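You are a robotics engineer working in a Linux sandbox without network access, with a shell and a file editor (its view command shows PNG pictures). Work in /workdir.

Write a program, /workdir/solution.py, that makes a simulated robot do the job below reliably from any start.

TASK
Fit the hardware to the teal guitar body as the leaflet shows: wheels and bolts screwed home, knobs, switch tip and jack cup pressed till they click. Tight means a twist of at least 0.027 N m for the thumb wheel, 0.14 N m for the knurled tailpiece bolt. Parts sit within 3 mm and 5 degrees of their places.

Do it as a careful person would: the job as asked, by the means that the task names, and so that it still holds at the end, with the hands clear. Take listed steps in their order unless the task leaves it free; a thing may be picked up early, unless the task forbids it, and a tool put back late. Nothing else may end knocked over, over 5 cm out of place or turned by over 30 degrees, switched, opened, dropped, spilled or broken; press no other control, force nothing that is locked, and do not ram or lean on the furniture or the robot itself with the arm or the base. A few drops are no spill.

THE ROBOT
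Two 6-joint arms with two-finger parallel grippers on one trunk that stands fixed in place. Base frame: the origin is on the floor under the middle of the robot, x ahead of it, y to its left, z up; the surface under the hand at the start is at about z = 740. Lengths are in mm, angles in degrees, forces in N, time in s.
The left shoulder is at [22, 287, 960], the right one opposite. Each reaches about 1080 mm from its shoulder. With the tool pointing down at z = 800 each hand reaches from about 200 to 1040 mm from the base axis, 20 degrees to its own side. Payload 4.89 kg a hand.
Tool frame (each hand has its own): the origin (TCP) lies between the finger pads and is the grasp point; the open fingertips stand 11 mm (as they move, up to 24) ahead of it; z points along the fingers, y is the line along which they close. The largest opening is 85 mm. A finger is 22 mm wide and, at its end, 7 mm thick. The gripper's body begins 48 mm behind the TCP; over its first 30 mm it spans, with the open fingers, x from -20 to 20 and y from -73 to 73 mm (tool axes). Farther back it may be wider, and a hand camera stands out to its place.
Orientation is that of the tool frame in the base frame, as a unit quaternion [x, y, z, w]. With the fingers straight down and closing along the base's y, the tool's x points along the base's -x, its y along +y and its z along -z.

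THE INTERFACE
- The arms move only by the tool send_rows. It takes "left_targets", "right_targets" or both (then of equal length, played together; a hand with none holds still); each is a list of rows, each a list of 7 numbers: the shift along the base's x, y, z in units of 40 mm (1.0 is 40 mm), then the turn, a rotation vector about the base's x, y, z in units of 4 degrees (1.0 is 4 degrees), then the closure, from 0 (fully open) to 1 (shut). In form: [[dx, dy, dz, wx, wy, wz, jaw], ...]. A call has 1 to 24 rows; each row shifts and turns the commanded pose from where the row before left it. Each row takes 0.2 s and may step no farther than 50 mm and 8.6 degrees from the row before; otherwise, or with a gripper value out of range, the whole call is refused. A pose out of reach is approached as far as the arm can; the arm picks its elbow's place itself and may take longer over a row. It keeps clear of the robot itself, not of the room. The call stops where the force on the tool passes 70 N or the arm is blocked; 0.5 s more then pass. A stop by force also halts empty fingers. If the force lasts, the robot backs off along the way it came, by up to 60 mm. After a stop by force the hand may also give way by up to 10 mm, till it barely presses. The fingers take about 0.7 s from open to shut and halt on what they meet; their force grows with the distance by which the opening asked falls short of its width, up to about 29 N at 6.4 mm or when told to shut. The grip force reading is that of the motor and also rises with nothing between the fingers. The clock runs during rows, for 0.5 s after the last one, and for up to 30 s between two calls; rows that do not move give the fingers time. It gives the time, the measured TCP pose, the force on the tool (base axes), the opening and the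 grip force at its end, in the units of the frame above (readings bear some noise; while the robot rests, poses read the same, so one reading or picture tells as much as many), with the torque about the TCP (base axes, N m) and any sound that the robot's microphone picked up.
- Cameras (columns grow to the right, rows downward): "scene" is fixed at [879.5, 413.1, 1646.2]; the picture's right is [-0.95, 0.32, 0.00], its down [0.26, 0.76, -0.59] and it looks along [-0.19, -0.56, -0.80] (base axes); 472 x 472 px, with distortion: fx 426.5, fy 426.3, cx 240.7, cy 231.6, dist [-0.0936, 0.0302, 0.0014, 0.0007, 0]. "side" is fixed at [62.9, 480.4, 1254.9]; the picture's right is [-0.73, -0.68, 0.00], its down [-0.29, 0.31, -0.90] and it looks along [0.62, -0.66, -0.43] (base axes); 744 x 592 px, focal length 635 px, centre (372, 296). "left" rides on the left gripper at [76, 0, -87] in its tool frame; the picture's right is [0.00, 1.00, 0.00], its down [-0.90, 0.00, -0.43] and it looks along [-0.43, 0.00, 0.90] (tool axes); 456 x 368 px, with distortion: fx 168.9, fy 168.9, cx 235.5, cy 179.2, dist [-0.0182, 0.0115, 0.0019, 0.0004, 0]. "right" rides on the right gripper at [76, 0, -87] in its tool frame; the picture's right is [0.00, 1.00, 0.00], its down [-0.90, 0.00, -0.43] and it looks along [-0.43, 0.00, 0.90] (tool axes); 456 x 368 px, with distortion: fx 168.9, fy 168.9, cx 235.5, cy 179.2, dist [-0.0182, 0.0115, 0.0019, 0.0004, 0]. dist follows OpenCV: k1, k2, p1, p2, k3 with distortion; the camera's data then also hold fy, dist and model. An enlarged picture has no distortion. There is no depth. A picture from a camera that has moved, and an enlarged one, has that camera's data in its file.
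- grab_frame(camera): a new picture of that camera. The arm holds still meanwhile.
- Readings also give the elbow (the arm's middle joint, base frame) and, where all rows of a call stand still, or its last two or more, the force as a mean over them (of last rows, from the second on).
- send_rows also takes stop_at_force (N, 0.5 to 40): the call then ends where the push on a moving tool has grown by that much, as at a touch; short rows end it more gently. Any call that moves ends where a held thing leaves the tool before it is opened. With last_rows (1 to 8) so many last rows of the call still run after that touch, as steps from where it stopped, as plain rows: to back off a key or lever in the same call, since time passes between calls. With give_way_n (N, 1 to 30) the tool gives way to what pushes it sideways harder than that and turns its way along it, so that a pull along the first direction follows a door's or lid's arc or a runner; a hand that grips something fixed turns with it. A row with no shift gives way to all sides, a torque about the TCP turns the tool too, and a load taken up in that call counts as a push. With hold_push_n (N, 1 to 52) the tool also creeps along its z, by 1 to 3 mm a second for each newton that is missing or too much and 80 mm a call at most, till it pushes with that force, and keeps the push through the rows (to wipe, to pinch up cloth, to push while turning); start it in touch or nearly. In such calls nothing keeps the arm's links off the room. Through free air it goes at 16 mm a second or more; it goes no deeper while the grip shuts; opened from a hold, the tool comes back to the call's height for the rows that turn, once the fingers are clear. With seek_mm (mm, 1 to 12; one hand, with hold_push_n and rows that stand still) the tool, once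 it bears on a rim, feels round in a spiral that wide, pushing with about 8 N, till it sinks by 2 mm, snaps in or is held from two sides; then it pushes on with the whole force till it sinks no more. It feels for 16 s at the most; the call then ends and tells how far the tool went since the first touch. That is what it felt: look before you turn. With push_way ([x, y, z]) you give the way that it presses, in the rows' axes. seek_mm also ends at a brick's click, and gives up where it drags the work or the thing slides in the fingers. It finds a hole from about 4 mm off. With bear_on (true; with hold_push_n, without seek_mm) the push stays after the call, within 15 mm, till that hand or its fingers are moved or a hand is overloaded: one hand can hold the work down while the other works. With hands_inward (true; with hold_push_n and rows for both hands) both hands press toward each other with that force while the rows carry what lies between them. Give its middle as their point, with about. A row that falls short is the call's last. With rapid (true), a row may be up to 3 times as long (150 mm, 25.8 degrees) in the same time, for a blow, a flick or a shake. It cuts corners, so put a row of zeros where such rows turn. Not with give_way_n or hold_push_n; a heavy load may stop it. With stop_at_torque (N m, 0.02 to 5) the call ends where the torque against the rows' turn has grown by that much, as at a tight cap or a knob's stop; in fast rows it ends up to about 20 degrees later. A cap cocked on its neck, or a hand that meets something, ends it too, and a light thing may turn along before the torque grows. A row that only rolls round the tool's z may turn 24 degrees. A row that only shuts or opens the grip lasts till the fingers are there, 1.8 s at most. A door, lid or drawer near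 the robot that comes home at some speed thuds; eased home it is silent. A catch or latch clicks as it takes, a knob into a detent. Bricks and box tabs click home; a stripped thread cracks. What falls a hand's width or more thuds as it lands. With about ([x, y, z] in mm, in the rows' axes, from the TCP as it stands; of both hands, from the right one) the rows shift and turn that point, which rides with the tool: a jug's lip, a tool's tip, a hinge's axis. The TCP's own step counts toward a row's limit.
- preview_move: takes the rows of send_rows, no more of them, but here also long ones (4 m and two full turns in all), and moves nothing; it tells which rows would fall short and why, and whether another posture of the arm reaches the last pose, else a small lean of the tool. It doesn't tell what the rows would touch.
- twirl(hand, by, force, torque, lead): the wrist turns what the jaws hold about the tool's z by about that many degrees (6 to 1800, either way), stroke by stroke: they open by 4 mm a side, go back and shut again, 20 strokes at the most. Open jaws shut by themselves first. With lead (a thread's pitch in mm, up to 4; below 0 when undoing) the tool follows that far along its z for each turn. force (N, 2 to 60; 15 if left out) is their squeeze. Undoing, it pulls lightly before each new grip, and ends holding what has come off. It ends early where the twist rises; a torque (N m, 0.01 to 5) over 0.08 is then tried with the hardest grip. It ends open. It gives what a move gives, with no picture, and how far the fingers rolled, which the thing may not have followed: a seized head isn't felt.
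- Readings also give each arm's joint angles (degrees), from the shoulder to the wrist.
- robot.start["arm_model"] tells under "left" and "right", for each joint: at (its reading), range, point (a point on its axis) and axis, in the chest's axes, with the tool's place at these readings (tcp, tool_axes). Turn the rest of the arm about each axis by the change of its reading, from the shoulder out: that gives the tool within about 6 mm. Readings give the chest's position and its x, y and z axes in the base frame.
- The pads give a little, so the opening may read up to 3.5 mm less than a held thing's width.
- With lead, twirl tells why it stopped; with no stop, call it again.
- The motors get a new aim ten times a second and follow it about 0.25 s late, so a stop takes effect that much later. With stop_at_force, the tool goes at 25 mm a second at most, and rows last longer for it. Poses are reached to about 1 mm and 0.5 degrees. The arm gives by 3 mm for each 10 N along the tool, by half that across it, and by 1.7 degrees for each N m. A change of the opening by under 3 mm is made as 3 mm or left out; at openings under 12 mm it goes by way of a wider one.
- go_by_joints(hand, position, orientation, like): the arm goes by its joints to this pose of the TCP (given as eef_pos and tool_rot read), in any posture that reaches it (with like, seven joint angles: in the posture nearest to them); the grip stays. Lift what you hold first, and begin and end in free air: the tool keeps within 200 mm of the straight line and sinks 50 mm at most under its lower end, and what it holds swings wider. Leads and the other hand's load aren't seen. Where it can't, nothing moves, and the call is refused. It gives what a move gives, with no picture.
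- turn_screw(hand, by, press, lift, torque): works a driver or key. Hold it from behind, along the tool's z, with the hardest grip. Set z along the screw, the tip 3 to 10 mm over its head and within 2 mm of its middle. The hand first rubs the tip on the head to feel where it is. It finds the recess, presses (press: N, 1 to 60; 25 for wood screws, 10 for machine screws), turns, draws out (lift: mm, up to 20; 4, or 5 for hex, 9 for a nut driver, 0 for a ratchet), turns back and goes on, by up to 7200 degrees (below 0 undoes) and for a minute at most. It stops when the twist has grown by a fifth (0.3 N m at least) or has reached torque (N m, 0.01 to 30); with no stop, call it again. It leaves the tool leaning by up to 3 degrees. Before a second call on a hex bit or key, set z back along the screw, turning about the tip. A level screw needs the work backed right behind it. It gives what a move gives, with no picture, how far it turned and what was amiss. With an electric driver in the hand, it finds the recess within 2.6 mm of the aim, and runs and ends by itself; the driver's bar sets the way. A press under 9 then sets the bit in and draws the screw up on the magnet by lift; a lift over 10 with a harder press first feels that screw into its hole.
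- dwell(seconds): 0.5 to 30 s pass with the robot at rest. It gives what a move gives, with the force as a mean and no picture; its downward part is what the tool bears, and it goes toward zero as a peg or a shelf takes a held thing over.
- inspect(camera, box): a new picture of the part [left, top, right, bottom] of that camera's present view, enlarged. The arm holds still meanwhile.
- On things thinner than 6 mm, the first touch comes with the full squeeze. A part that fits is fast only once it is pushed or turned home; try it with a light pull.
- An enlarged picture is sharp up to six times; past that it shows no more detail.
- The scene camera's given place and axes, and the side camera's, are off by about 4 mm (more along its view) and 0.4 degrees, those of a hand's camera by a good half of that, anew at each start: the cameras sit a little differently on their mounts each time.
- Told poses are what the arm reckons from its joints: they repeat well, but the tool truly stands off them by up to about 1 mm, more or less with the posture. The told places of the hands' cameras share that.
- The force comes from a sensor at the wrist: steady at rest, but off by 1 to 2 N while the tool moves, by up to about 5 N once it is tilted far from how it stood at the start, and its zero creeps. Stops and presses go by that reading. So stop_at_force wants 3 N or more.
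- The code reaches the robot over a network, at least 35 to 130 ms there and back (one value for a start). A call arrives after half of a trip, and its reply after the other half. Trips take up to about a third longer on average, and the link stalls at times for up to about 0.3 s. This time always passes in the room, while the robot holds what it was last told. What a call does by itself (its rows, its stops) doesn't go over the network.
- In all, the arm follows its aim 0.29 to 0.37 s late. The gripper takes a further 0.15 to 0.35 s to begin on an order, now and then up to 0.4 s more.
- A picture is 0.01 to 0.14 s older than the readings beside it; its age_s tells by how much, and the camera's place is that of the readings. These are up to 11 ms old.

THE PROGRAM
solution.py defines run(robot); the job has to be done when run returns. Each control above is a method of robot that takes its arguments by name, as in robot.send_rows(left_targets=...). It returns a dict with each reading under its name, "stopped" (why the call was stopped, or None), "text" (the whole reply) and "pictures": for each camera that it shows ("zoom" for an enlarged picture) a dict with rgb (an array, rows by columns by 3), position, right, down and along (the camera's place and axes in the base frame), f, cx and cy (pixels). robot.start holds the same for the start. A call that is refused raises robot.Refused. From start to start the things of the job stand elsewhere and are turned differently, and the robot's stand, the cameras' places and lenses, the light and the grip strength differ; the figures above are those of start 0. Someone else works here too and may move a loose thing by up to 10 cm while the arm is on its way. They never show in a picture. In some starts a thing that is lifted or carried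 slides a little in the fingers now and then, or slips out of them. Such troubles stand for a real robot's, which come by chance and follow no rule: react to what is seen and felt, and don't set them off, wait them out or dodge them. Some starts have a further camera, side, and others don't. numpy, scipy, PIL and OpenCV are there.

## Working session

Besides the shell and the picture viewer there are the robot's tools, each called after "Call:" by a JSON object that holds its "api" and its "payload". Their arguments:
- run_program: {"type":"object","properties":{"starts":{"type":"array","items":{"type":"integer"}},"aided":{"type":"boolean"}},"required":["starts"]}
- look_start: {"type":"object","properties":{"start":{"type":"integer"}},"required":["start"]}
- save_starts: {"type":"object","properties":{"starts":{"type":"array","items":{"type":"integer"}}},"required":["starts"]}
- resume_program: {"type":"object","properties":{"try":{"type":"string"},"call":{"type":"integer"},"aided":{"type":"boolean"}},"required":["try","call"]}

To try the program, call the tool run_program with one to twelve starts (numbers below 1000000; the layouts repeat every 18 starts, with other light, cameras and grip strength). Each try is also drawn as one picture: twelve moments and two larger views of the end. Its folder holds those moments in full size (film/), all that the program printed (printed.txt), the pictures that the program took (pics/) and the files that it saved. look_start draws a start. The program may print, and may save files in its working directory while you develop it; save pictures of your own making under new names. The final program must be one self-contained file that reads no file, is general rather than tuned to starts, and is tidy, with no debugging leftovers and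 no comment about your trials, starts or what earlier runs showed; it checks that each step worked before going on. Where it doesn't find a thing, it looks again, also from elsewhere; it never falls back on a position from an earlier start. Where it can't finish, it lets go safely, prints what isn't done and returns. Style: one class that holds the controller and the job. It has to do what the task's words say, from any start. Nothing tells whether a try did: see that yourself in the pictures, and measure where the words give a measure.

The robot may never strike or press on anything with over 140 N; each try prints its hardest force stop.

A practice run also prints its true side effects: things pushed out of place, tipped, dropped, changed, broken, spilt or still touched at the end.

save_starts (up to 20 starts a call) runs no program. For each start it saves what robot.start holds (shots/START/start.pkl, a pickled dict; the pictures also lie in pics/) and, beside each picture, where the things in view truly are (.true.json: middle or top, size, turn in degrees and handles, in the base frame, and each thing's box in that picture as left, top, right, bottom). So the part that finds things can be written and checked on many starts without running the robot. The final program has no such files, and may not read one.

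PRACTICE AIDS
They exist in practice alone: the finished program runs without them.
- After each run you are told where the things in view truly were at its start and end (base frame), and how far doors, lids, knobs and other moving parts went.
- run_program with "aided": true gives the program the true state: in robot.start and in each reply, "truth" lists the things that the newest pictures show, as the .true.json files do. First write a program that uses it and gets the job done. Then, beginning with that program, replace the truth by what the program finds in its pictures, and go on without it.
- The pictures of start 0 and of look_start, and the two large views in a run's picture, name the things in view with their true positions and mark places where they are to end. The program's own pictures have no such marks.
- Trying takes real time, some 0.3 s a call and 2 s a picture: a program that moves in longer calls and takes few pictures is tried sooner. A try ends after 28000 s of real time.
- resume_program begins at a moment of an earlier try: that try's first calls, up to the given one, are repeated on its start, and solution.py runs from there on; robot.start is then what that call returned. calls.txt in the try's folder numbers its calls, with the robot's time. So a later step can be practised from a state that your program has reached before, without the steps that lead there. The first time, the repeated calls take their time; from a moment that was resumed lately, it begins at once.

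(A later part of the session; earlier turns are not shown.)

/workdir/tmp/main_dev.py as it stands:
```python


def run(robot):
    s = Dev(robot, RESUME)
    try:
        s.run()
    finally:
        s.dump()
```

Call:
{"api": "run_program", "payload": {"starts": [72,73,75,81,84,85,86,87,88,89], "aided": true}}

```text
start 72: the program crashed; ended at 290 s after 158 calls; force stops 0; side effects: none; picture: runs/022_start72/film.png
truly, at the start (base frame, mm): cream pickup middle [913.0, -495.0, 754.0], turned -41.0 degrees; cream pickup middle [796.0, -477.0, 754.0], turned 98.0 degrees; six-saddle bridge middle [513.0, -372.0, 746.0], turned 170.0 degrees; tailpiece middle [630.0, -509.0, 746.0], turned 146.0 degrees; cream switch ring middle [682.0, 145.0, 765.0], turned -90.0 degrees; thumb wheel middle [730.0, 170.0, 766.0], turned -90.0 degrees; knurled tailpiece bolt middle [845.0, 170.0, 758.0], turned -90.0 degrees; orange ribbed knob middle [575.0, 171.0, 748.0], turned -162.0 degrees; black ribbed knob middle [577.0, 100.0, 748.0], turned -2.0 degrees; thumb wheel middle [743.0, 132.0, 758.0], turned -95.0 degrees; knurled tailpiece bolt middle [845.0, 120.0, 758.0], turned -90.0 degrees; orange ribbed knob middle [918.0, 149.0, 748.0], turned 89.0 degrees; black ribbed knob middle [697.0, 211.0, 748.0], turned 80.0 degrees; cream switch tip middle [672.0, 116.0, 761.0], turned 73.0 degrees; jack cup middle [785.0, 120.0, 759.0], turned -90.0 degrees; black lead middle [619.0, 316.0, 743.0]
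truly, at the end (base frame, mm): cream pickup middle [710.0, -258.0, 783.0], turned -90.0 degrees; cream pickup middle [710.0, -162.0, 783.0], turned 90.0 degrees; six-saddle bridge middle [513.0, -372.0, 746.0], turned 170.0 degrees; tailpiece middle [630.0, -509.0, 746.0], turned 146.0 degrees; cream switch ring middle [682.0, 145.0, 765.0], turned -90.0 degrees; thumb wheel middle [730.0, 170.0, 766.0], turned -90.0 degrees; knurled tailpiece bolt middle [845.0, 170.0, 758.0], turned -90.0 degrees; orange ribbed knob middle [575.0, 171.0, 748.0], turned -162.0 degrees; black ribbed knob middle [577.0, 100.0, 748.0], turned -2.0 degrees; thumb wheel middle [741.0, 134.0, 758.0], turned -96.0 degrees; knurled tailpiece bolt middle [845.0, 120.0, 758.0], turned -90.0 degrees; orange ribbed knob middle [918.0, 149.0, 748.0], turned 89.0 degrees; black ribbed knob middle [697.0, 211.0, 748.0], turned 80.0 degrees; cream switch tip middle [672.0, 116.0, 761.0], turned 73.0 degrees; jack cup middle [785.0, 120.0, 759.0], turned -90.0 degrees; black lead middle [719.0, 316.0, 743.0]
T thumb wheel the fingers did not close on it
Traceback (most recent call last):
  File "solution.py", line 1721, in run
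    s.run()
    ~~~~~^^
  File "solution.py", line 1629, in run
    self.work()
    ~~~~~~~~~^^
  File "solution.py", line 1690, in work
    s.fit(*step, again=attempt > 0)
    ~~~~~^^^^^^^^^^^^^^^^^^^^^^^^^^
  File "solution.py", line 1567, in fit
    self.put_on(model, at, feature)
    ~~~~~~~~~~~^^^^^^^^^^^^^^^^^^^^
  File "solution.py", line 1481, in put_on
    self.fetch(model, self.body @ frame((*at, 0)))
    ~~~~~~~~~~^^^^^^^^^^^^^^^^^^^^^^^^^^^^^^^^^^^^
  File "solution.py", line 1446, in fetch
    part = self.find(model, site)
  File "solution.py", line 1221, in find
    self.search(places.pop(0))
    ~~~~~~~~~~~^^^^^^^^^^^^^^^
  File "solution.py", line 1204, in search
    view = self.look_down(place)
  File "solution.py", line 1145, in look_down
    if self.tray is None or is_gone(view, TRAY, self.tray):
                            ~~~~~~~^^^^^^^^^^^^^^^^^^^^^^^
  File "solution.py", line 717, in is_gone
    return in_sight(view, apply(pose, model.points)).all() and locate([view], model, [pose], 4, play(model, pose), 2)[1] < 0.3
                                                                                                ~~~~^^^^^^^^^^^^^
  File "solution.py", line 710, in play
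    if min(abs(lean(pose) - tilt) for tilt in model.rests) > 0.01:
                                              ^^^^^^^^^^^
AttributeError: 'types.SimpleNamespace' object has no attribute 'rests'

start 73: the program ran to its end; ended at 31 s after 11 calls; force stops 0; side effects: none; picture: runs/022_start73/film.png
truly, at the start (base frame, mm): cream pickup middle [873.0, -621.0, 754.0], turned 106.0 degrees; cream pickup middle [734.0, -644.0, 754.0], turned 8.0 degrees; six-saddle bridge middle [652.0, -620.0, 746.0], turned 119.0 degrees; tailpiece middle [554.0, -608.0, 746.0], turned -44.0 degrees; cream switch ring middle [682.0, -5.0, 765.0], turned -90.0 degrees; thumb wheel middle [730.0, 20.0, 766.0], turned -90.0 degrees; knurled tailpiece bolt middle [845.0, 20.0, 758.0], turned -90.0 degrees; orange ribbed knob middle [609.0, -46.0, 748.0], turned -67.0 degrees; black ribbed knob middle [925.0, 44.0, 748.0], turned -29.0 degrees; thumb wheel middle [730.0, -30.0, 766.0], turned -90.0 degrees; knurled tailpiece bolt middle [845.0, -30.0, 758.0], turned -90.0 degrees; orange ribbed knob middle [592.0, 79.0, 748.0], turned -108.0 degrees; black ribbed knob middle [534.0, -53.0, 748.0], turned 16.0 degrees; cream switch tip middle [784.0, -9.0, 761.0], turned -136.0 degrees; jack cup middle [785.0, -30.0, 759.0], turned -90.0 degrees; black lead middle [619.0, 166.0, 743.0]
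truly, at the end (base frame, mm): cream pickup middle [873.0, -621.0, 754.0], turned 106.0 degrees; cream pickup middle [734.0, -644.0, 754.0], turned 8.0 degrees; six-saddle bridge middle [652.0, -620.0, 746.0], turned 119.0 degrees; tailpiece middle [554.0, -608.0, 746.0], turned -44.0 degrees; cream switch ring middle [682.0, -5.0, 765.0], turned -90.0 degrees; thumb wheel middle [730.0, 20.0, 766.0], turned -90.0 degrees; knurled tailpiece bolt middle [845.0, 20.0, 758.0], turned -90.0 degrees; orange ribbed knob middle [609.0, -46.0, 748.0], turned -67.0 degrees; black ribbed knob middle [925.0, 44.0, 748.0], turned -29.0 degrees; thumb wheel middle [730.0, -30.0, 766.0], turned -90.0 degrees; knurled tailpiece bolt middle [845.0, -30.0, 758.0], turned -90.0 degrees; orange ribbed knob middle [592.0, 79.0, 748.0], turned -108.0 degrees; black ribbed knob middle [534.0, -53.0, 748.0], turned 16.0 degrees; cream switch tip middle [784.0, -9.0, 761.0], turned -136.0 degrees; jack cup middle [785.0, -30.0, 759.0], turned -90.0 degrees; black plug middle [600.0, 259.0, 746.0], turned 129.0 degrees
Stopped at the pickup: the tailpiece holes are not to be seen. Not done: pickup, pickup, thumb wheel, thumb wheel, bridge, tailpiece, tailpiece bolt, tailpiece bolt, orange knob, orange knob, black knob, black knob, switch ring, switch tip, jack cup.

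start 75: the program crashed; ended at 337 s after 177 calls; force stops 0; side effects: none; picture: runs/022_start75/film.png
truly, at the start (base frame, mm): cream pickup middle [948.0, -608.0, 754.0], turned -87.0 degrees; cream pickup middle [840.0, -591.0, 754.0], turned 150.0 degrees; six-saddle bridge middle [730.0, -600.0, 746.0], turned -150.0 degrees; tailpiece middle [639.0, -585.0, 746.0], turned 4.0 degrees; cream switch ring middle [732.0, 45.0, 765.0], turned -90.0 degrees; thumb wheel middle [780.0, 70.0, 766.0], turned -90.0 degrees; knurled tailpiece bolt middle [895.0, 70.0, 758.0], turned -90.0 degrees; orange ribbed knob middle [620.0, 18.0, 748.0], turned -88.0 degrees; black ribbed knob middle [992.0, 94.0, 748.0], turned 118.0 degrees; thumb wheel middle [780.0, 20.0, 766.0], turned -90.0 degrees; knurled tailpiece bolt middle [895.0, 20.0, 758.0], turned -90.0 degrees; orange ribbed knob middle [630.0, 90.0, 748.0], turned 75.0 degrees; black ribbed knob middle [678.0, 2.0, 748.0], turned -142.0 degrees; cream switch tip middle [763.0, 5.0, 761.0], turned 155.0 degrees; jack cup middle [835.0, 20.0, 759.0], turned -90.0 degrees; black lead middle [669.0, 216.0, 743.0]
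truly, at the end (base frame, mm): cream pickup middle [761.0, -358.0, 783.0], turned -90.0 degrees; cream pickup middle [760.0, -262.0, 783.0], turned 90.0 degrees; six-saddle bridge middle [730.0, -600.0, 746.0], turned -150.0 degrees; tailpiece middle [639.0, -585.0, 746.0], turned 4.0 degrees; cream switch ring middle [732.0, 45.0, 765.0], turned -90.0 degrees; thumb wheel middle [780.0, 70.0, 766.0], turned -90.0 degrees; knurled tailpiece bolt middle [895.0, 70.0, 758.0], turned -90.0 degrees; orange ribbed knob middle [620.0, 18.0, 748.0], turned -88.0 degrees; black ribbed knob middle [992.0, 94.0, 748.0], turned 118.0 degrees; thumb wheel middle [769.0, -34.0, 742.0], turned 98.0 degrees; knurled tailpiece bolt middle [895.0, 20.0, 758.0], turned -90.0 degrees; orange ribbed knob middle [630.0, 90.0, 748.0], turned 75.0 degrees; black ribbed knob middle [678.0, 2.0, 748.0], turned -142.0 degrees; cream switch tip middle [751.0, 8.0, 762.0], turned 160.0 degrees; jack cup middle [835.0, 20.0, 759.0], turned -90.0 degrees; black plug middle [650.0, 309.0, 746.0], turned 129.0 degrees
Traceback (most recent call last):
  File "solution.py", line 1721, in run
    s.run()
    ~~~~~^^
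  File "solution.py", line 1629, in run
    self.work()
    ~~~~~~~~~^^
  File "solution.py", line 1690, in work
    s.fit(*step, again=attempt > 0)
    ~~~~~^^^^^^^^^^^^^^^^^^^^^^^^^^
  File "solution.py", line 1567, in fit
    self.put_on(model, at, feature)
    ~~~~~~~~~~~^^^^^^^^^^^^^^^^^^^^
  File "solution.py", line 1481, in put_on
    self.fetch(model, self.body @ frame((*at, 0)))
    ~~~~~~~~~~^^^^^^^^^^^^^^^^^^^^^^^^^^^^^^^^^^^^
  File "solution.py", line 1446, in fetch
    part = self.find(model, site)
  File "solution.py", line 1221, in find
    self.search(places.pop(0))
    ~~~~~~~~~~~^^^^^^^^^^^^^^^
  File "solution.py", line 1204, in search
    view = self.look_down(place)
  File "solution.py", line 1145, in look_down
    if self.tray is None or is_gone(view, TRAY, self.tray):
                            ~~~~~~~^^^^^^^^^^^^^^^^^^^^^^^
  File "solution.py", line 717, in is_gone
    return in_sight(view, apply(pose, model.points)).all() and locate([view], model, [pose], 4, play(model, pose), 2)[1] < 0.3
                                                                                                ~~~~^^^^^^^^^^^^^
  File "solution.py", line 710, in play
    if min(abs(lean(pose) - tilt) for tilt in model.rests) > 0.01:
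                                              ^^^^^^^^^^^
AttributeError: 'types.SimpleNamespace' object has no attribute 'rests'

start 81: the program crashed; ended at 1604 s after 827 calls; force stops 0; side effects: none; picture: runs/022_start81/film.png
truly, at the start (base frame, mm): cream pickup middle [857.0, -499.0, 754.0], turned -90.0 degrees; cream pickup middle [853.0, -579.0, 754.0], turned 17.0 degrees; six-saddle bridge middle [607.0, -525.0, 746.0], turned -156.0 degrees; tailpiece middle [704.0, -538.0, 746.0], turned -102.0 degrees; cream switch ring middle [732.0, 95.0, 765.0], turned -90.0 degrees; thumb wheel middle [780.0, 120.0, 766.0], turned -90.0 degrees; knurled tailpiece bolt middle [895.0, 120.0, 758.0], turned -90.0 degrees; orange ribbed knob middle [656.0, 111.0, 748.0], turned -147.0 degrees; black ribbed knob middle [588.0, 236.0, 748.0], turned -121.0 degrees; thumb wheel middle [780.0, 70.0, 766.0], turned -90.0 degrees; knurled tailpiece bolt middle [895.0, 70.0, 758.0], turned -90.0 degrees; orange ribbed knob middle [608.0, 111.0, 748.0], turned -20.0 degrees; black ribbed knob middle [564.0, -35.0, 748.0], turned 134.0 degrees; cream switch tip middle [756.0, 136.0, 761.0], turned 0.0 degrees; jack cup middle [835.0, 70.0, 759.0], turned -90.0 degrees; black lead middle [669.0, 266.0, 743.0]
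truly, at the end (base frame, mm): cream pickup middle [760.0, -212.0, 783.0], turned -90.0 degrees; cream pickup middle [881.0, -326.0, 802.0], turned -170.0 degrees; six-saddle bridge middle [744.0, -175.0, 797.0], turned -59.0 degrees; tailpiece middle [759.0, -124.0, 791.0], turned -90.0 degrees; cream switch ring middle [754.0, 68.0, 757.0], turned -95.0 degrees; thumb wheel middle [797.0, -170.0, 790.0], turned -90.0 degrees; knurled tailpiece bolt middle [800.0, -124.0, 791.0], turned -103.0 degrees; orange ribbed knob middle [662.0, -190.0, 796.0], turned -146.0 degrees; black ribbed knob middle [671.0, -55.0, 797.0], turned -49.0 degrees; thumb wheel middle [723.0, -170.0, 790.0], turned -90.0 degrees; knurled tailpiece bolt middle [718.0, -124.0, 791.0], turned -109.0 degrees; orange ribbed knob middle [634.0, -145.0, 796.0], turned -17.0 degrees; black ribbed knob middle [674.0, -112.0, 796.0], turned 135.0 degrees; cream switch tip middle [756.0, 136.0, 761.0], turned 0.0 degrees; jack cup middle [835.0, 70.0, 759.0], turned -90.0 degrees; black plug middle [650.0, 359.0, 746.0], turned 129.0 degrees
T pickup there is no way to take it
T pickup there is no way to take it
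T pickup there is no way to take it
T pickup there is no way to take it
T thumb wheel there is no way to take it
T bridge there is no way to take it
T bridge there is no way to take it
T bridge there is no way to take it
T bridge there is no way to take it
T black knob there is no way to take it
T black knob there is no way to take it
T black knob there is no way to take it
T black knob there is no way to take it
Traceback (most recent call last):
  File "solution.py", line 1721, in run
    s.run()
    ~~~~~^^
  File "solution.py", line 1629, in run
    self.work()
    ~~~~~~~~~^^
  File "solution.py", line 1690, in work
    s.fit(*step, again=attempt > 0)
    ~~~~~^^^^^^^^^^^^^^^^^^^^^^^^^^
  File "solution.py", line 1567, in fit
    self.put_on(model, at, feature)
    ~~~~~~~~~~~^^^^^^^^^^^^^^^^^^^^
  File "solution.py", line 1481, in put_on
    self.fetch(model, self.body @ frame((*at, 0)))
    ~~~~~~~~~~^^^^^^^^^^^^^^^^^^^^^^^^^^^^^^^^^^^^
  File "solution.py", line 1446, in fetch
    part = self.find(model, site)
  File "solution.py", line 1221, in find
    self.search(places.pop(0))
    ~~~~~~~~~~~^^^^^^^^^^^^^^^
  File "solution.py", line 1204, in search
    view = self.look_down(place)
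  File "solution.py", line 1145, in look_down
    if self.tray is None or is_gone(view, TRAY, self.tray):
                            ~~~~~~~^^^^^^^^^^^^^^^^^^^^^^^
  File "solution.py", line 717, in is_gone
    return in_sight(view, apply(pose, model.points)).all() and locate([view], model, [pose], 4, play(model, pose), 2)[1] < 0.3
                                                                                                ~~~~^^^^^^^^^^^^^
  File "solution.py", line 710, in play
    if min(abs(lean(pose) - tilt) for tilt in model.rests) > 0.01:
                                              ^^^^^^^^^^^
AttributeError: 'types.SimpleNamespace' object has no attribute 'rests'

start 84: the program crashed; ended at 237 s after 132 calls; force stops 0; side effects: none; picture: runs/022_start84/film.png
truly, at the start (base frame, mm): cream pickup middle [662.0, -574.0, 754.0], turned -176.0 degrees; cream pickup middle [823.0, -581.0, 754.0], turned 63.0 degrees; six-saddle bridge middle [480.0, -549.0, 746.0], turned -88.0 degrees; tailpiece middle [558.0, -623.0, 746.0], turned 43.0 degrees; cream switch ring middle [582.0, 45.0, 765.0], turned -90.0 degrees; thumb wheel middle [630.0, 70.0, 766.0], turned -90.0 degrees; knurled tailpiece bolt middle [745.0, 70.0, 758.0], turned -90.0 degrees; orange ribbed knob middle [415.0, -78.0, 748.0], turned -98.0 degrees; black ribbed knob middle [413.0, -178.0, 748.0], turned 140.0 degrees; thumb wheel middle [675.0, 62.0, 758.0], turned -79.0 degrees; knurled tailpiece bolt middle [745.0, 20.0, 758.0], turned -90.0 degrees; orange ribbed knob middle [638.0, 133.0, 748.0], turned 75.0 degrees; black ribbed knob middle [517.0, 16.0, 748.0], turned -142.0 degrees; cream switch tip middle [714.0, 51.0, 761.0], turned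 -101.0 degrees; jack cup middle [685.0, 20.0, 759.0], turned -90.0 degrees; teal guitar body middle [610.0, -273.0, 775.0], turned -90.0 degrees
truly, at the end (base frame, mm): cream pickup middle [610.0, -262.0, 783.0], turned -90.0 degrees; cream pickup middle [610.0, -358.0, 783.0], turned 90.0 degrees; six-saddle bridge middle [480.0, -549.0, 746.0], turned -88.0 degrees; tailpiece middle [558.0, -623.0, 746.0], turned 43.0 degrees; cream switch ring middle [582.0, 45.0, 765.0], turned -90.0 degrees; thumb wheel middle [624.0, 67.0, 765.0], turned -72.0 degrees; knurled tailpiece bolt middle [745.0, 70.0, 758.0], turned -90.0 degrees; orange ribbed knob middle [415.0, -78.0, 748.0], turned -98.0 degrees; black ribbed knob middle [413.0, -178.0, 748.0], turned 140.0 degrees; thumb wheel middle [675.0, 62.0, 758.0], turned -79.0 degrees; knurled tailpiece bolt middle [745.0, 20.0, 758.0], turned -90.0 degrees; orange ribbed knob middle [638.0, 133.0, 748.0], turned 75.0 degrees; black ribbed knob middle [517.0, 16.0, 748.0], turned -142.0 degrees; cream switch tip middle [714.0, 51.0, 761.0], turned -101.0 degrees; jack cup middle [685.0, 20.0, 759.0], turned -90.0 degrees; black plug middle [500.0, 309.0, 746.0], turned 129.0 degrees
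Traceback (most recent call last):
  File "solution.py", line 1721, in run
    s.run()
    ~~~~~^^
  File "solution.py", line 1629, in run
    self.work()
    ~~~~~~~~~^^
  File "solution.py", line 1690, in work
    s.fit(*step, again=attempt > 0)
    ~~~~~^^^^^^^^^^^^^^^^^^^^^^^^^^
  File "solution.py", line 1567, in fit
    self.put_on(model, at, feature)
    ~~~~~~~~~~~^^^^^^^^^^^^^^^^^^^^
  File "solution.py", line 1481, in put_on
    self.fetch(model, self.body @ frame((*at, 0)))
    ~~~~~~~~~~^^^^^^^^^^^^^^^^^^^^^^^^^^^^^^^^^^^^
  File "solution.py", line 1446, in fetch
    part = self.find(model, site)
  File "solution.py", line 1221, in find
    self.search(places.pop(0))
    ~~~~~~~~~~~^^^^^^^^^^^^^^^
  File "solution.py", line 1204, in search
    view = self.look_down(place)
  File "solution.py", line 1145, in look_down
    if self.tray is None or is_gone(view, TRAY, self.tray):
                            ~~~~~~~^^^^^^^^^^^^^^^^^^^^^^^
  File "solution.py", line 717, in is_gone
    return in_sight(view, apply(pose, model.points)).all() and locate([view], model, [pose], 4, play(model, pose), 2)[1] < 0.3
                                                                                                ~~~~^^^^^^^^^^^^^
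  File "solution.py", line 710, in play
    if min(abs(lean(pose) - tilt) for tilt in model.rests) > 0.01:
                                              ^^^^^^^^^^^
AttributeError: 'types.SimpleNamespace' object has no attribute 'rests'

start 85: the program ran to its end; ended at 1588 s after 880 calls; force stops 0; side effects: none; picture: runs/022_start85/film.png
truly, at the start (base frame, mm): cream pickup middle [628.0, -492.0, 754.0], turned 27.0 degrees; cream pickup middle [956.0, -460.0, 754.0], turned -168.0 degrees; six-saddle bridge middle [530.0, -463.0, 746.0], turned 92.0 degrees; tailpiece middle [504.0, -521.0, 746.0], turned 108.0 degrees; cream switch ring middle [632.0, 145.0, 765.0], turned -90.0 degrees; thumb wheel middle [680.0, 170.0, 766.0], turned -90.0 degrees; knurled tailpiece bolt middle [795.0, 170.0, 758.0], turned -90.0 degrees; orange ribbed knob middle [517.0, 158.0, 748.0], turned -140.0 degrees; black ribbed knob middle [867.0, 181.0, 748.0], turned -76.0 degrees; thumb wheel middle [685.0, 131.0, 763.0], turned -93.0 degrees; knurled tailpiece bolt middle [795.0, 120.0, 758.0], turned -90.0 degrees; orange ribbed knob middle [746.0, 230.0, 748.0], turned 169.0 degrees; black ribbed knob middle [541.0, 226.0, 748.0], turned -41.0 degrees; cream switch tip middle [621.0, 183.0, 761.0], turned -53.0 degrees; jack cup middle [735.0, 120.0, 759.0], turned -90.0 degrees; black lead middle [569.0, 316.0, 743.0]
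truly, at the end (base frame, mm): cream pickup middle [659.0, -162.0, 783.0], turned 90.0 degrees; cream pickup middle [660.0, -259.0, 783.0], turned -90.0 degrees; six-saddle bridge middle [679.0, -216.0, 791.0], turned 86.0 degrees; tailpiece middle [658.0, -74.0, 791.0], turned 90.0 degrees; cream switch ring middle [743.0, -319.0, 786.0], turned -60.0 degrees; thumb wheel middle [696.0, -120.0, 790.0], turned -90.0 degrees; knurled tailpiece bolt middle [700.0, -74.0, 791.0], turned -106.0 degrees; orange ribbed knob middle [561.0, -141.0, 796.0], turned -128.0 degrees; black ribbed knob middle [546.0, -18.0, 796.0], turned -75.0 degrees; thumb wheel middle [622.0, -120.0, 790.0], turned -179.0 degrees; knurled tailpiece bolt middle [618.0, -74.0, 791.0], turned -2.0 degrees; orange ribbed knob middle [534.0, -96.0, 796.0], turned 167.0 degrees; black ribbed knob middle [574.0, -63.0, 796.0], turned -44.0 degrees; cream switch tip middle [691.0, -23.0, 790.0], turned -111.0 degrees; jack cup middle [613.0, 8.0, 781.0], turned -90.0 degrees; black plug middle [550.0, 409.0, 746.0], turned 129.0 degrees
T bridge there is no way to take it
T bridge there is no way to take it
T bridge there is no way to take it
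T bridge there is no way to take it
T tailpiece there is no way to take it
T switch tip there is no way to take it
T switch tip there is no way to take it
T switch tip there is no way to take it
T switch tip there is no way to take it

start 86: the program crashed; ended at 1327 s after 729 calls; force stops 0; side effects: none; picture: runs/022_start86/film.png
truly, at the start (base frame, mm): cream pickup middle [803.0, -443.0, 754.0], turned -92.0 degrees; cream pickup middle [843.0, -527.0, 754.0], turned -150.0 degrees; six-saddle bridge middle [925.0, -471.0, 746.0], turned -29.0 degrees; tailpiece middle [669.0, -493.0, 746.0], turned 129.0 degrees; cream switch ring middle [732.0, 145.0, 765.0], turned -90.0 degrees; thumb wheel middle [780.0, 170.0, 766.0], turned -90.0 degrees; knurled tailpiece bolt middle [895.0, 170.0, 758.0], turned -90.0 degrees; orange ribbed knob middle [592.0, 103.0, 748.0], turned -142.0 degrees; black ribbed knob middle [639.0, 169.0, 748.0], turned -138.0 degrees; thumb wheel middle [780.0, 120.0, 766.0], turned -90.0 degrees; knurled tailpiece bolt middle [895.0, 120.0, 758.0], turned -90.0 degrees; orange ribbed knob middle [700.0, 228.0, 748.0], turned -144.0 degrees; black ribbed knob middle [998.0, 113.0, 748.0], turned -92.0 degrees; cream switch tip middle [771.0, 145.0, 761.0], turned 170.0 degrees; jack cup middle [835.0, 120.0, 759.0], turned -90.0 degrees; black lead middle [669.0, 316.0, 743.0]
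truly, at the end (base frame, mm): cream pickup middle [759.0, -162.0, 783.0], turned -90.0 degrees; cream pickup middle [760.0, -258.0, 783.0], turned -90.0 degrees; six-saddle bridge middle [769.0, -82.0, 791.0], turned 91.0 degrees; tailpiece middle [805.0, -12.0, 791.0], turned 90.0 degrees; cream switch ring middle [732.0, 145.0, 765.0], turned -90.0 degrees; thumb wheel middle [797.0, -120.0, 790.0], turned -135.0 degrees; knurled tailpiece bolt middle [895.0, 170.0, 758.0], turned -90.0 degrees; orange ribbed knob middle [592.0, 103.0, 748.0], turned -142.0 degrees; black ribbed knob middle [639.0, 169.0, 748.0], turned -138.0 degrees; thumb wheel middle [723.0, -120.0, 790.0], turned -46.0 degrees; knurled tailpiece bolt middle [748.0, -216.0, 800.0], turned -99.0 degrees; orange ribbed knob middle [700.0, 228.0, 748.0], turned -144.0 degrees; black ribbed knob middle [998.0, 113.0, 748.0], turned -92.0 degrees; cream switch tip middle [771.0, 145.0, 761.0], turned 170.0 degrees; jack cup middle [835.0, 120.0, 759.0], turned -90.0 degrees; green lead middle [869.0, 316.0, 743.0]
T pickup the arm was stopped (stopped in row 10 (
T bridge there is no way to take it
T bridge there is no way to take it
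T bridge there is no way to take it
T bridge there is no way to take it
T tailpiece there is no way to take it
T tailpiece there is no way to take it
T tailpiece there is no way to take it
T tailpiece it does not go onto its site
T tailpiece bo there is no place to set it down
T tailpiece bo it does not go onto its site
T tailpiece bo it does not go onto its site
T tailpiece bo it does not go onto its site
Traceback (most recent call last):
  File "solution.py", line 1721, in run
    s.run()
    ~~~~~^^
  File "solution.py", line 1629, in run
    self.work()
    ~~~~~~~~~^^
  File "solution.py", line 1690, in work
    s.fit(*step, again=attempt > 0)
    ~~~~~^^^^^^^^^^^^^^^^^^^^^^^^^^
  File "solution.py", line 1567, in fit
    self.put_on(model, at, feature)
    ~~~~~~~~~~~^^^^^^^^^^^^^^^^^^^^
  File "solution.py", line 1481, in put_on
    self.fetch(model, self.body @ frame((*at, 0)))
    ~~~~~~~~~~^^^^^^^^^^^^^^^^^^^^^^^^^^^^^^^^^^^^
  File "solution.py", line 1446, in fetch
    part = self.find(model, site)
  File "solution.py", line 1221, in find
    self.search(places.pop(0))
    ~~~~~~~~~~~^^^^^^^^^^^^^^^
  File "solution.py", line 1204, in search
    view = self.look_down(place)
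  File "solution.py", line 1145, in look_down
    if self.tray is None or is_gone(view, TRAY, self.tray):
                            ~~~~~~~^^^^^^^^^^^^^^^^^^^^^^^
  File "solution.py", line 717, in is_gone
    return in_sight(view, apply(pose, model.points)).all() and locate([view], model, [pose], 4, play(model, pose), 2)[1] < 0.3
                                                                                                ~~~~^^^^^^^^^^^^^
  File "solution.py", line 710, in play
    if min(abs(lean(pose) - tilt) for tilt in model.rests) > 0.01:
                                              ^^^^^^^^^^^
AttributeError: 'types.SimpleNamespace' object has no attribute 'rests'

start 87: the program crashed; ended at 984 s after 588 calls; force stops 0; side effects: none; picture: runs/022_start87/film.png
truly, at the start (base frame, mm): cream pickup middle [697.0, -717.0, 754.0], turned -142.0 degrees; cream pickup middle [587.0, -727.0, 754.0], turned 176.0 degrees; six-saddle bridge middle [478.0, -683.0, 746.0], turned 52.0 degrees; tailpiece middle [394.0, -697.0, 746.0], turned 14.0 degrees; cream switch ring middle [532.0, -55.0, 765.0], turned -90.0 degrees; thumb wheel middle [580.0, -30.0, 766.0], turned -90.0 degrees; knurled tailpiece bolt middle [695.0, -30.0, 758.0], turned -90.0 degrees; orange ribbed knob middle [460.0, -81.0, 748.0], turned -99.0 degrees; black ribbed knob middle [753.0, -83.0, 748.0], turned -13.0 degrees; thumb wheel middle [580.0, -80.0, 766.0], turned -90.0 degrees; knurled tailpiece bolt middle [695.0, -80.0, 758.0], turned -90.0 degrees; orange ribbed knob middle [525.0, 28.0, 748.0], turned 95.0 degrees; black ribbed knob middle [415.0, -18.0, 748.0], turned -92.0 degrees; cream switch tip middle [558.0, -85.0, 761.0], turned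 79.0 degrees; jack cup middle [635.0, -80.0, 759.0], turned -90.0 degrees; black lead middle [569.0, 116.0, 743.0]
truly, at the end (base frame, mm): cream pickup middle [560.0, -458.0, 783.0], turned -90.0 degrees; cream pickup middle [559.0, -362.0, 783.0], turned -90.0 degrees; six-saddle bridge middle [559.0, -320.0, 799.0], turned 90.0 degrees; tailpiece middle [559.0, -275.0, 791.0], turned 90.0 degrees; cream switch ring middle [532.0, -55.0, 765.0], turned -90.0 degrees; thumb wheel middle [596.0, -320.0, 790.0], turned -90.0 degrees; knurled tailpiece bolt middle [600.0, -274.0, 791.0], turned -108.0 degrees; orange ribbed knob middle [461.0, -341.0, 796.0], turned -101.0 degrees; black ribbed knob middle [748.0, -58.0, 748.0], turned -8.0 degrees; thumb wheel middle [522.0, -320.0, 790.0], turned -90.0 degrees; knurled tailpiece bolt middle [518.0, -274.0, 791.0], turned -108.0 degrees; orange ribbed knob middle [434.0, -296.0, 796.0], turned 96.0 degrees; black ribbed knob middle [474.0, -263.0, 796.0], turned -93.0 degrees; cream switch tip middle [558.0, -85.0, 761.0], turned 79.0 degrees; jack cup middle [635.0, -80.0, 759.0], turned -90.0 degrees; black plug middle [490.0, 209.0, 746.0], turned 100.0 degrees
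Traceback (most recent call last):
  File "solution.py", line 1721, in run
    s.run()
    ~~~~~^^
  File "solution.py", line 1629, in run
    self.work()
    ~~~~~~~~~^^
  File "solution.py", line 1690, in work
    s.fit(*step, again=attempt > 0)
    ~~~~~^^^^^^^^^^^^^^^^^^^^^^^^^^
  File "solution.py", line 1567, in fit
    self.put_on(model, at, feature)
    ~~~~~~~~~~~^^^^^^^^^^^^^^^^^^^^
  File "solution.py", line 1481, in put_on
    self.fetch(model, self.body @ frame((*at, 0)))
    ~~~~~~~~~~^^^^^^^^^^^^^^^^^^^^^^^^^^^^^^^^^^^^
  File "solution.py", line 1446, in fetch
    part = self.find(model, site)
  File "solution.py", line 1221, in find
    self.search(places.pop(0))
    ~~~~~~~~~~~^^^^^^^^^^^^^^^
  File "solution.py", line 1204, in search
    view = self.look_down(place)
  File "solution.py", line 1145, in look_down
    if self.tray is None or is_gone(view, TRAY, self.tray):
                            ~~~~~~~^^^^^^^^^^^^^^^^^^^^^^^
  File "solution.py", line 717, in is_gone
    return in_sight(view, apply(pose, model.points)).all() and locate([view], model, [pose], 4, play(model, pose), 2)[1] < 0.3
                                                                                                ~~~~^^^^^^^^^^^^^
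  File "solution.py", line 710, in play
    if min(abs(lean(pose) - tilt) for tilt in model.rests) > 0.01:
                                              ^^^^^^^^^^^
AttributeError: 'types.SimpleNamespace' object has no attribute 'rests'

start 88: the program crashed; ended at 236 s after 123 calls; force stops 0; side effects: none; picture: runs/022_start88/film.png
truly, at the start (base frame, mm): cream pickup middle [738.0, -464.0, 754.0], turned -125.0 degrees; cream pickup middle [884.0, -481.0, 754.0], turned 114.0 degrees; six-saddle bridge middle [569.0, -439.0, 746.0], turned -93.0 degrees; tailpiece middle [547.0, -511.0, 746.0], turned -61.0 degrees; cream switch ring middle [632.0, 145.0, 765.0], turned -90.0 degrees; thumb wheel middle [680.0, 170.0, 766.0], turned -90.0 degrees; knurled tailpiece bolt middle [795.0, 170.0, 758.0], turned -90.0 degrees; orange ribbed knob middle [588.0, 216.0, 748.0], turned -112.0 degrees; black ribbed knob middle [504.0, 246.0, 748.0], turned 142.0 degrees; thumb wheel middle [692.0, 131.0, 758.0], turned -96.0 degrees; knurled tailpiece bolt middle [795.0, 120.0, 758.0], turned -90.0 degrees; orange ribbed knob middle [710.0, 253.0, 748.0], turned -114.0 degrees; black ribbed knob middle [501.0, 118.0, 748.0], turned 18.0 degrees; cream switch tip middle [650.0, 74.0, 745.0], turned -10.0 degrees; jack cup middle [735.0, 120.0, 759.0], turned -90.0 degrees; black lead middle [569.0, 316.0, 743.0]
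truly, at the end (base frame, mm): cream pickup middle [660.0, -162.0, 783.0], turned -90.0 degrees; cream pickup middle [660.0, -258.0, 783.0], turned 90.0 degrees; six-saddle bridge middle [569.0, -439.0, 746.0], turned -93.0 degrees; tailpiece middle [547.0, -511.0, 746.0], turned -61.0 degrees; cream switch ring middle [632.0, 145.0, 765.0], turned -90.0 degrees; thumb wheel middle [680.0, 171.0, 766.0], turned -90.0 degrees; knurled tailpiece bolt middle [795.0, 170.0, 758.0], turned -90.0 degrees; orange ribbed knob middle [588.0, 216.0, 748.0], turned -112.0 degrees; black ribbed knob middle [504.0, 246.0, 748.0], turned 142.0 degrees; thumb wheel middle [687.0, 123.0, 765.0], turned -102.0 degrees; knurled tailpiece bolt middle [795.0, 120.0, 758.0], turned -90.0 degrees; orange ribbed knob middle [710.0, 253.0, 748.0], turned -114.0 degrees; black ribbed knob middle [501.0, 118.0, 748.0], turned 18.0 degrees; cream switch tip middle [650.0, 74.0, 745.0], turned -10.0 degrees; jack cup middle [735.0, 120.0, 759.0], turned -90.0 degrees; teal guitar body middle [660.0, -173.0, 775.0], turned -90.0 degrees
Traceback (most recent call last):
  File "solution.py", line 1721, in run
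    s.run()
    ~~~~~^^
  File "solution.py", line 1629, in run
    self.work()
    ~~~~~~~~~^^
  File "solution.py", line 1690, in work
    s.fit(*step, again=attempt > 0)
    ~~~~~^^^^^^^^^^^^^^^^^^^^^^^^^^
  File "solution.py", line 1567, in fit
    self.put_on(model, at, feature)
    ~~~~~~~~~~~^^^^^^^^^^^^^^^^^^^^
  File "solution.py", line 1481, in put_on
    self.fetch(model, self.body @ frame((*at, 0)))
    ~~~~~~~~~~^^^^^^^^^^^^^^^^^^^^^^^^^^^^^^^^^^^^
  File "solution.py", line 1446, in fetch
    part = self.find(model, site)
  File "solution.py", line 1221, in find
    self.search(places.pop(0))
    ~~~~~~~~~~~^^^^^^^^^^^^^^^
  File "solution.py", line 1204, in search
    view = self.look_down(place)
  File "solution.py", line 1145, in look_down
    if self.tray is None or is_gone(view, TRAY, self.tray):
                            ~~~~~~~^^^^^^^^^^^^^^^^^^^^^^^
  File "solution.py", line 717, in is_gone
    return in_sight(view, apply(pose, model.points)).all() and locate([view], model, [pose], 4, play(model, pose), 2)[1] < 0.3
                                                                                                ~~~~^^^^^^^^^^^^^
  File "solution.py", line 710, in play
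    if min(abs(lean(pose) - tilt) for tilt in model.rests) > 0.01:
                                              ^^^^^^^^^^^
AttributeError: 'types.SimpleNamespace' object has no attribute 'rests'

start 89: the program ran to its end; ended at 551 s after 290 calls; force stops 0; side effects: bh wheel0 is still touched; picture: runs/022_start89/film.png
truly, at the start (base frame, mm): cream pickup middle [878.0, -349.0, 754.0], turned -86.0 degrees; cream pickup middle [692.0, -488.0, 754.0], turned 52.0 degrees; six-saddle bridge middle [861.0, -504.0, 746.0], turned 115.0 degrees; tailpiece middle [548.0, -524.0, 746.0], turned -138.0 degrees; cream switch ring middle [582.0, 145.0, 765.0], turned -90.0 degrees; thumb wheel middle [630.0, 170.0, 766.0], turned -90.0 degrees; knurled tailpiece bolt middle [745.0, 170.0, 758.0], turned -90.0 degrees; orange ribbed knob middle [513.0, 151.0, 748.0], turned -3.0 degrees; black ribbed knob middle [470.0, 270.0, 748.0], turned 9.0 degrees; thumb wheel middle [643.0, 132.0, 758.0], turned -92.0 degrees; knurled tailpiece bolt middle [745.0, 120.0, 758.0], turned -90.0 degrees; orange ribbed knob middle [521.0, 225.0, 748.0], turned -160.0 degrees; black ribbed knob middle [615.0, 223.0, 748.0], turned 47.0 degrees; cream switch tip middle [611.0, 140.0, 761.0], turned -154.0 degrees; jack cup middle [685.0, 120.0, 759.0], turned -90.0 degrees; teal guitar body middle [610.0, -172.0, 775.0], turned -90.0 degrees
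truly, at the end (base frame, mm): cream pickup middle [610.0, -162.0, 783.0], turned -90.0 degrees; cream pickup middle [692.0, -106.0, 799.0], turned 90.0 degrees; six-saddle bridge middle [861.0, -504.0, 746.0], turned 115.0 degrees; tailpiece middle [548.0, -524.0, 746.0], turned -138.0 degrees; cream switch ring middle [582.0, 145.0, 765.0], turned -90.0 degrees; thumb wheel middle [400.0, -362.0, 979.0], turned -90.0 degrees; knurled tailpiece bolt middle [745.0, 170.0, 758.0], turned -90.0 degrees; orange ribbed knob middle [513.0, 151.0, 748.0], turned -3.0 degrees; black ribbed knob middle [470.0, 270.0, 748.0], turned 9.0 degrees; thumb wheel middle [573.0, -120.0, 790.0], turned -123.0 degrees; knurled tailpiece bolt middle [745.0, 120.0, 758.0], turned -90.0 degrees; orange ribbed knob middle [521.0, 225.0, 748.0], turned -160.0 degrees; black ribbed knob middle [615.0, 223.0, 748.0], turned 47.0 degrees; cream switch tip middle [611.0, 140.0, 761.0], turned -154.0 degrees; jack cup middle [685.0, 120.0, 759.0], turned -90.0 degrees; black plug middle [500.0, 409.0, 746.0], turned 129.0 degrees
T pickup there is no way to take it
T pickup there is no way to take it
T pickup there is no way to take it
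T pickup there is no way to take it
T thumb wheel there is no place to set it down
T thumb wheel there is no place to set it down
T thumb wheel there is no place to set it down
T thumb wheel there is no place to set it down
T thumb wheel there is no place to set it down
Stopped at the thumb wheel: stuck. Not done: thumb wheel, bridge, tailpiece, tailpiece bolt, tailpiece bolt, orange knob, orange knob, black knob, black knob, switch ring, switch tip, jack cup.
```

```bash
cd /workdir && ls && wc -l src/*.py && cat build.sh && ls tmp | head -80 && ls runs | tail -20
```

```text
__pycache__
build.sh
pics
runs
shots
solution.py
src
start0
tmp
  122 src/10_geometry.py
  104 src/20_shapes.py
  131 src/25_models.py
   28 src/28_maps.py
  164 src/30_vision.py
  179 src/35_finding.py
   46 src/38_grasps.py
  238 src/40_motion.py
  214 src/45_survey.py
  226 src/50_handling.py
  182 src/60_job.py
 1634 total
#!/bin/bash
# usage: [DROP="{'all': .5}"] [SEED=0] build.sh [snapshot]
(cat src/*.py tmp/dev.py; echo "DROP = ${DROP:-dict()}; SEED = ${SEED:-0}"; if [ -n "$1" ]; then echo "RESUME = '$1'"; else echo "RESUME = None"; fi; cat tmp/main_dev.py) > solution.py && python -c "import solution"
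a.png
b.png
base.py
cal0.py
cal1.py
cal2.py
cal3.py
cal4.py
collect.py
dev.py
err.py
exp1.py
exp2.py
exp3.py
exp4.py
exp5.py
f1.py
f10.py
f2.py
f3.py
f4.pkl
f4.py
f5.py
f6.pkl
f6.py
f7.py
f8.py
f9.py
fix2.pkl
fix4.pkl
fix4r0.pkl
fix4r1.pkl
g1.py
g2.py
g3.py
lg.sh
lib.py
m1.png
m2.png
main_dev.py
mont.py
off.py
rs.sh
s1.py
s2.py
s3.py
s4.py
s5.py
s6.py
s7.py
sheet.py
shots.py
src_019
t1.py
t2.py
t3.py
truth18.txt
v1.py
v2.py
vis0.py
wall.py
019_start56
019_start58
019_start59
019_start60
019_start61
019_start62
019_start64
019_start65
020_start56
021_start56
022_start72
022_start73
022_start75
022_start81
022_start84
022_start85
022_start86
022_start87
022_start88
022_start89
```

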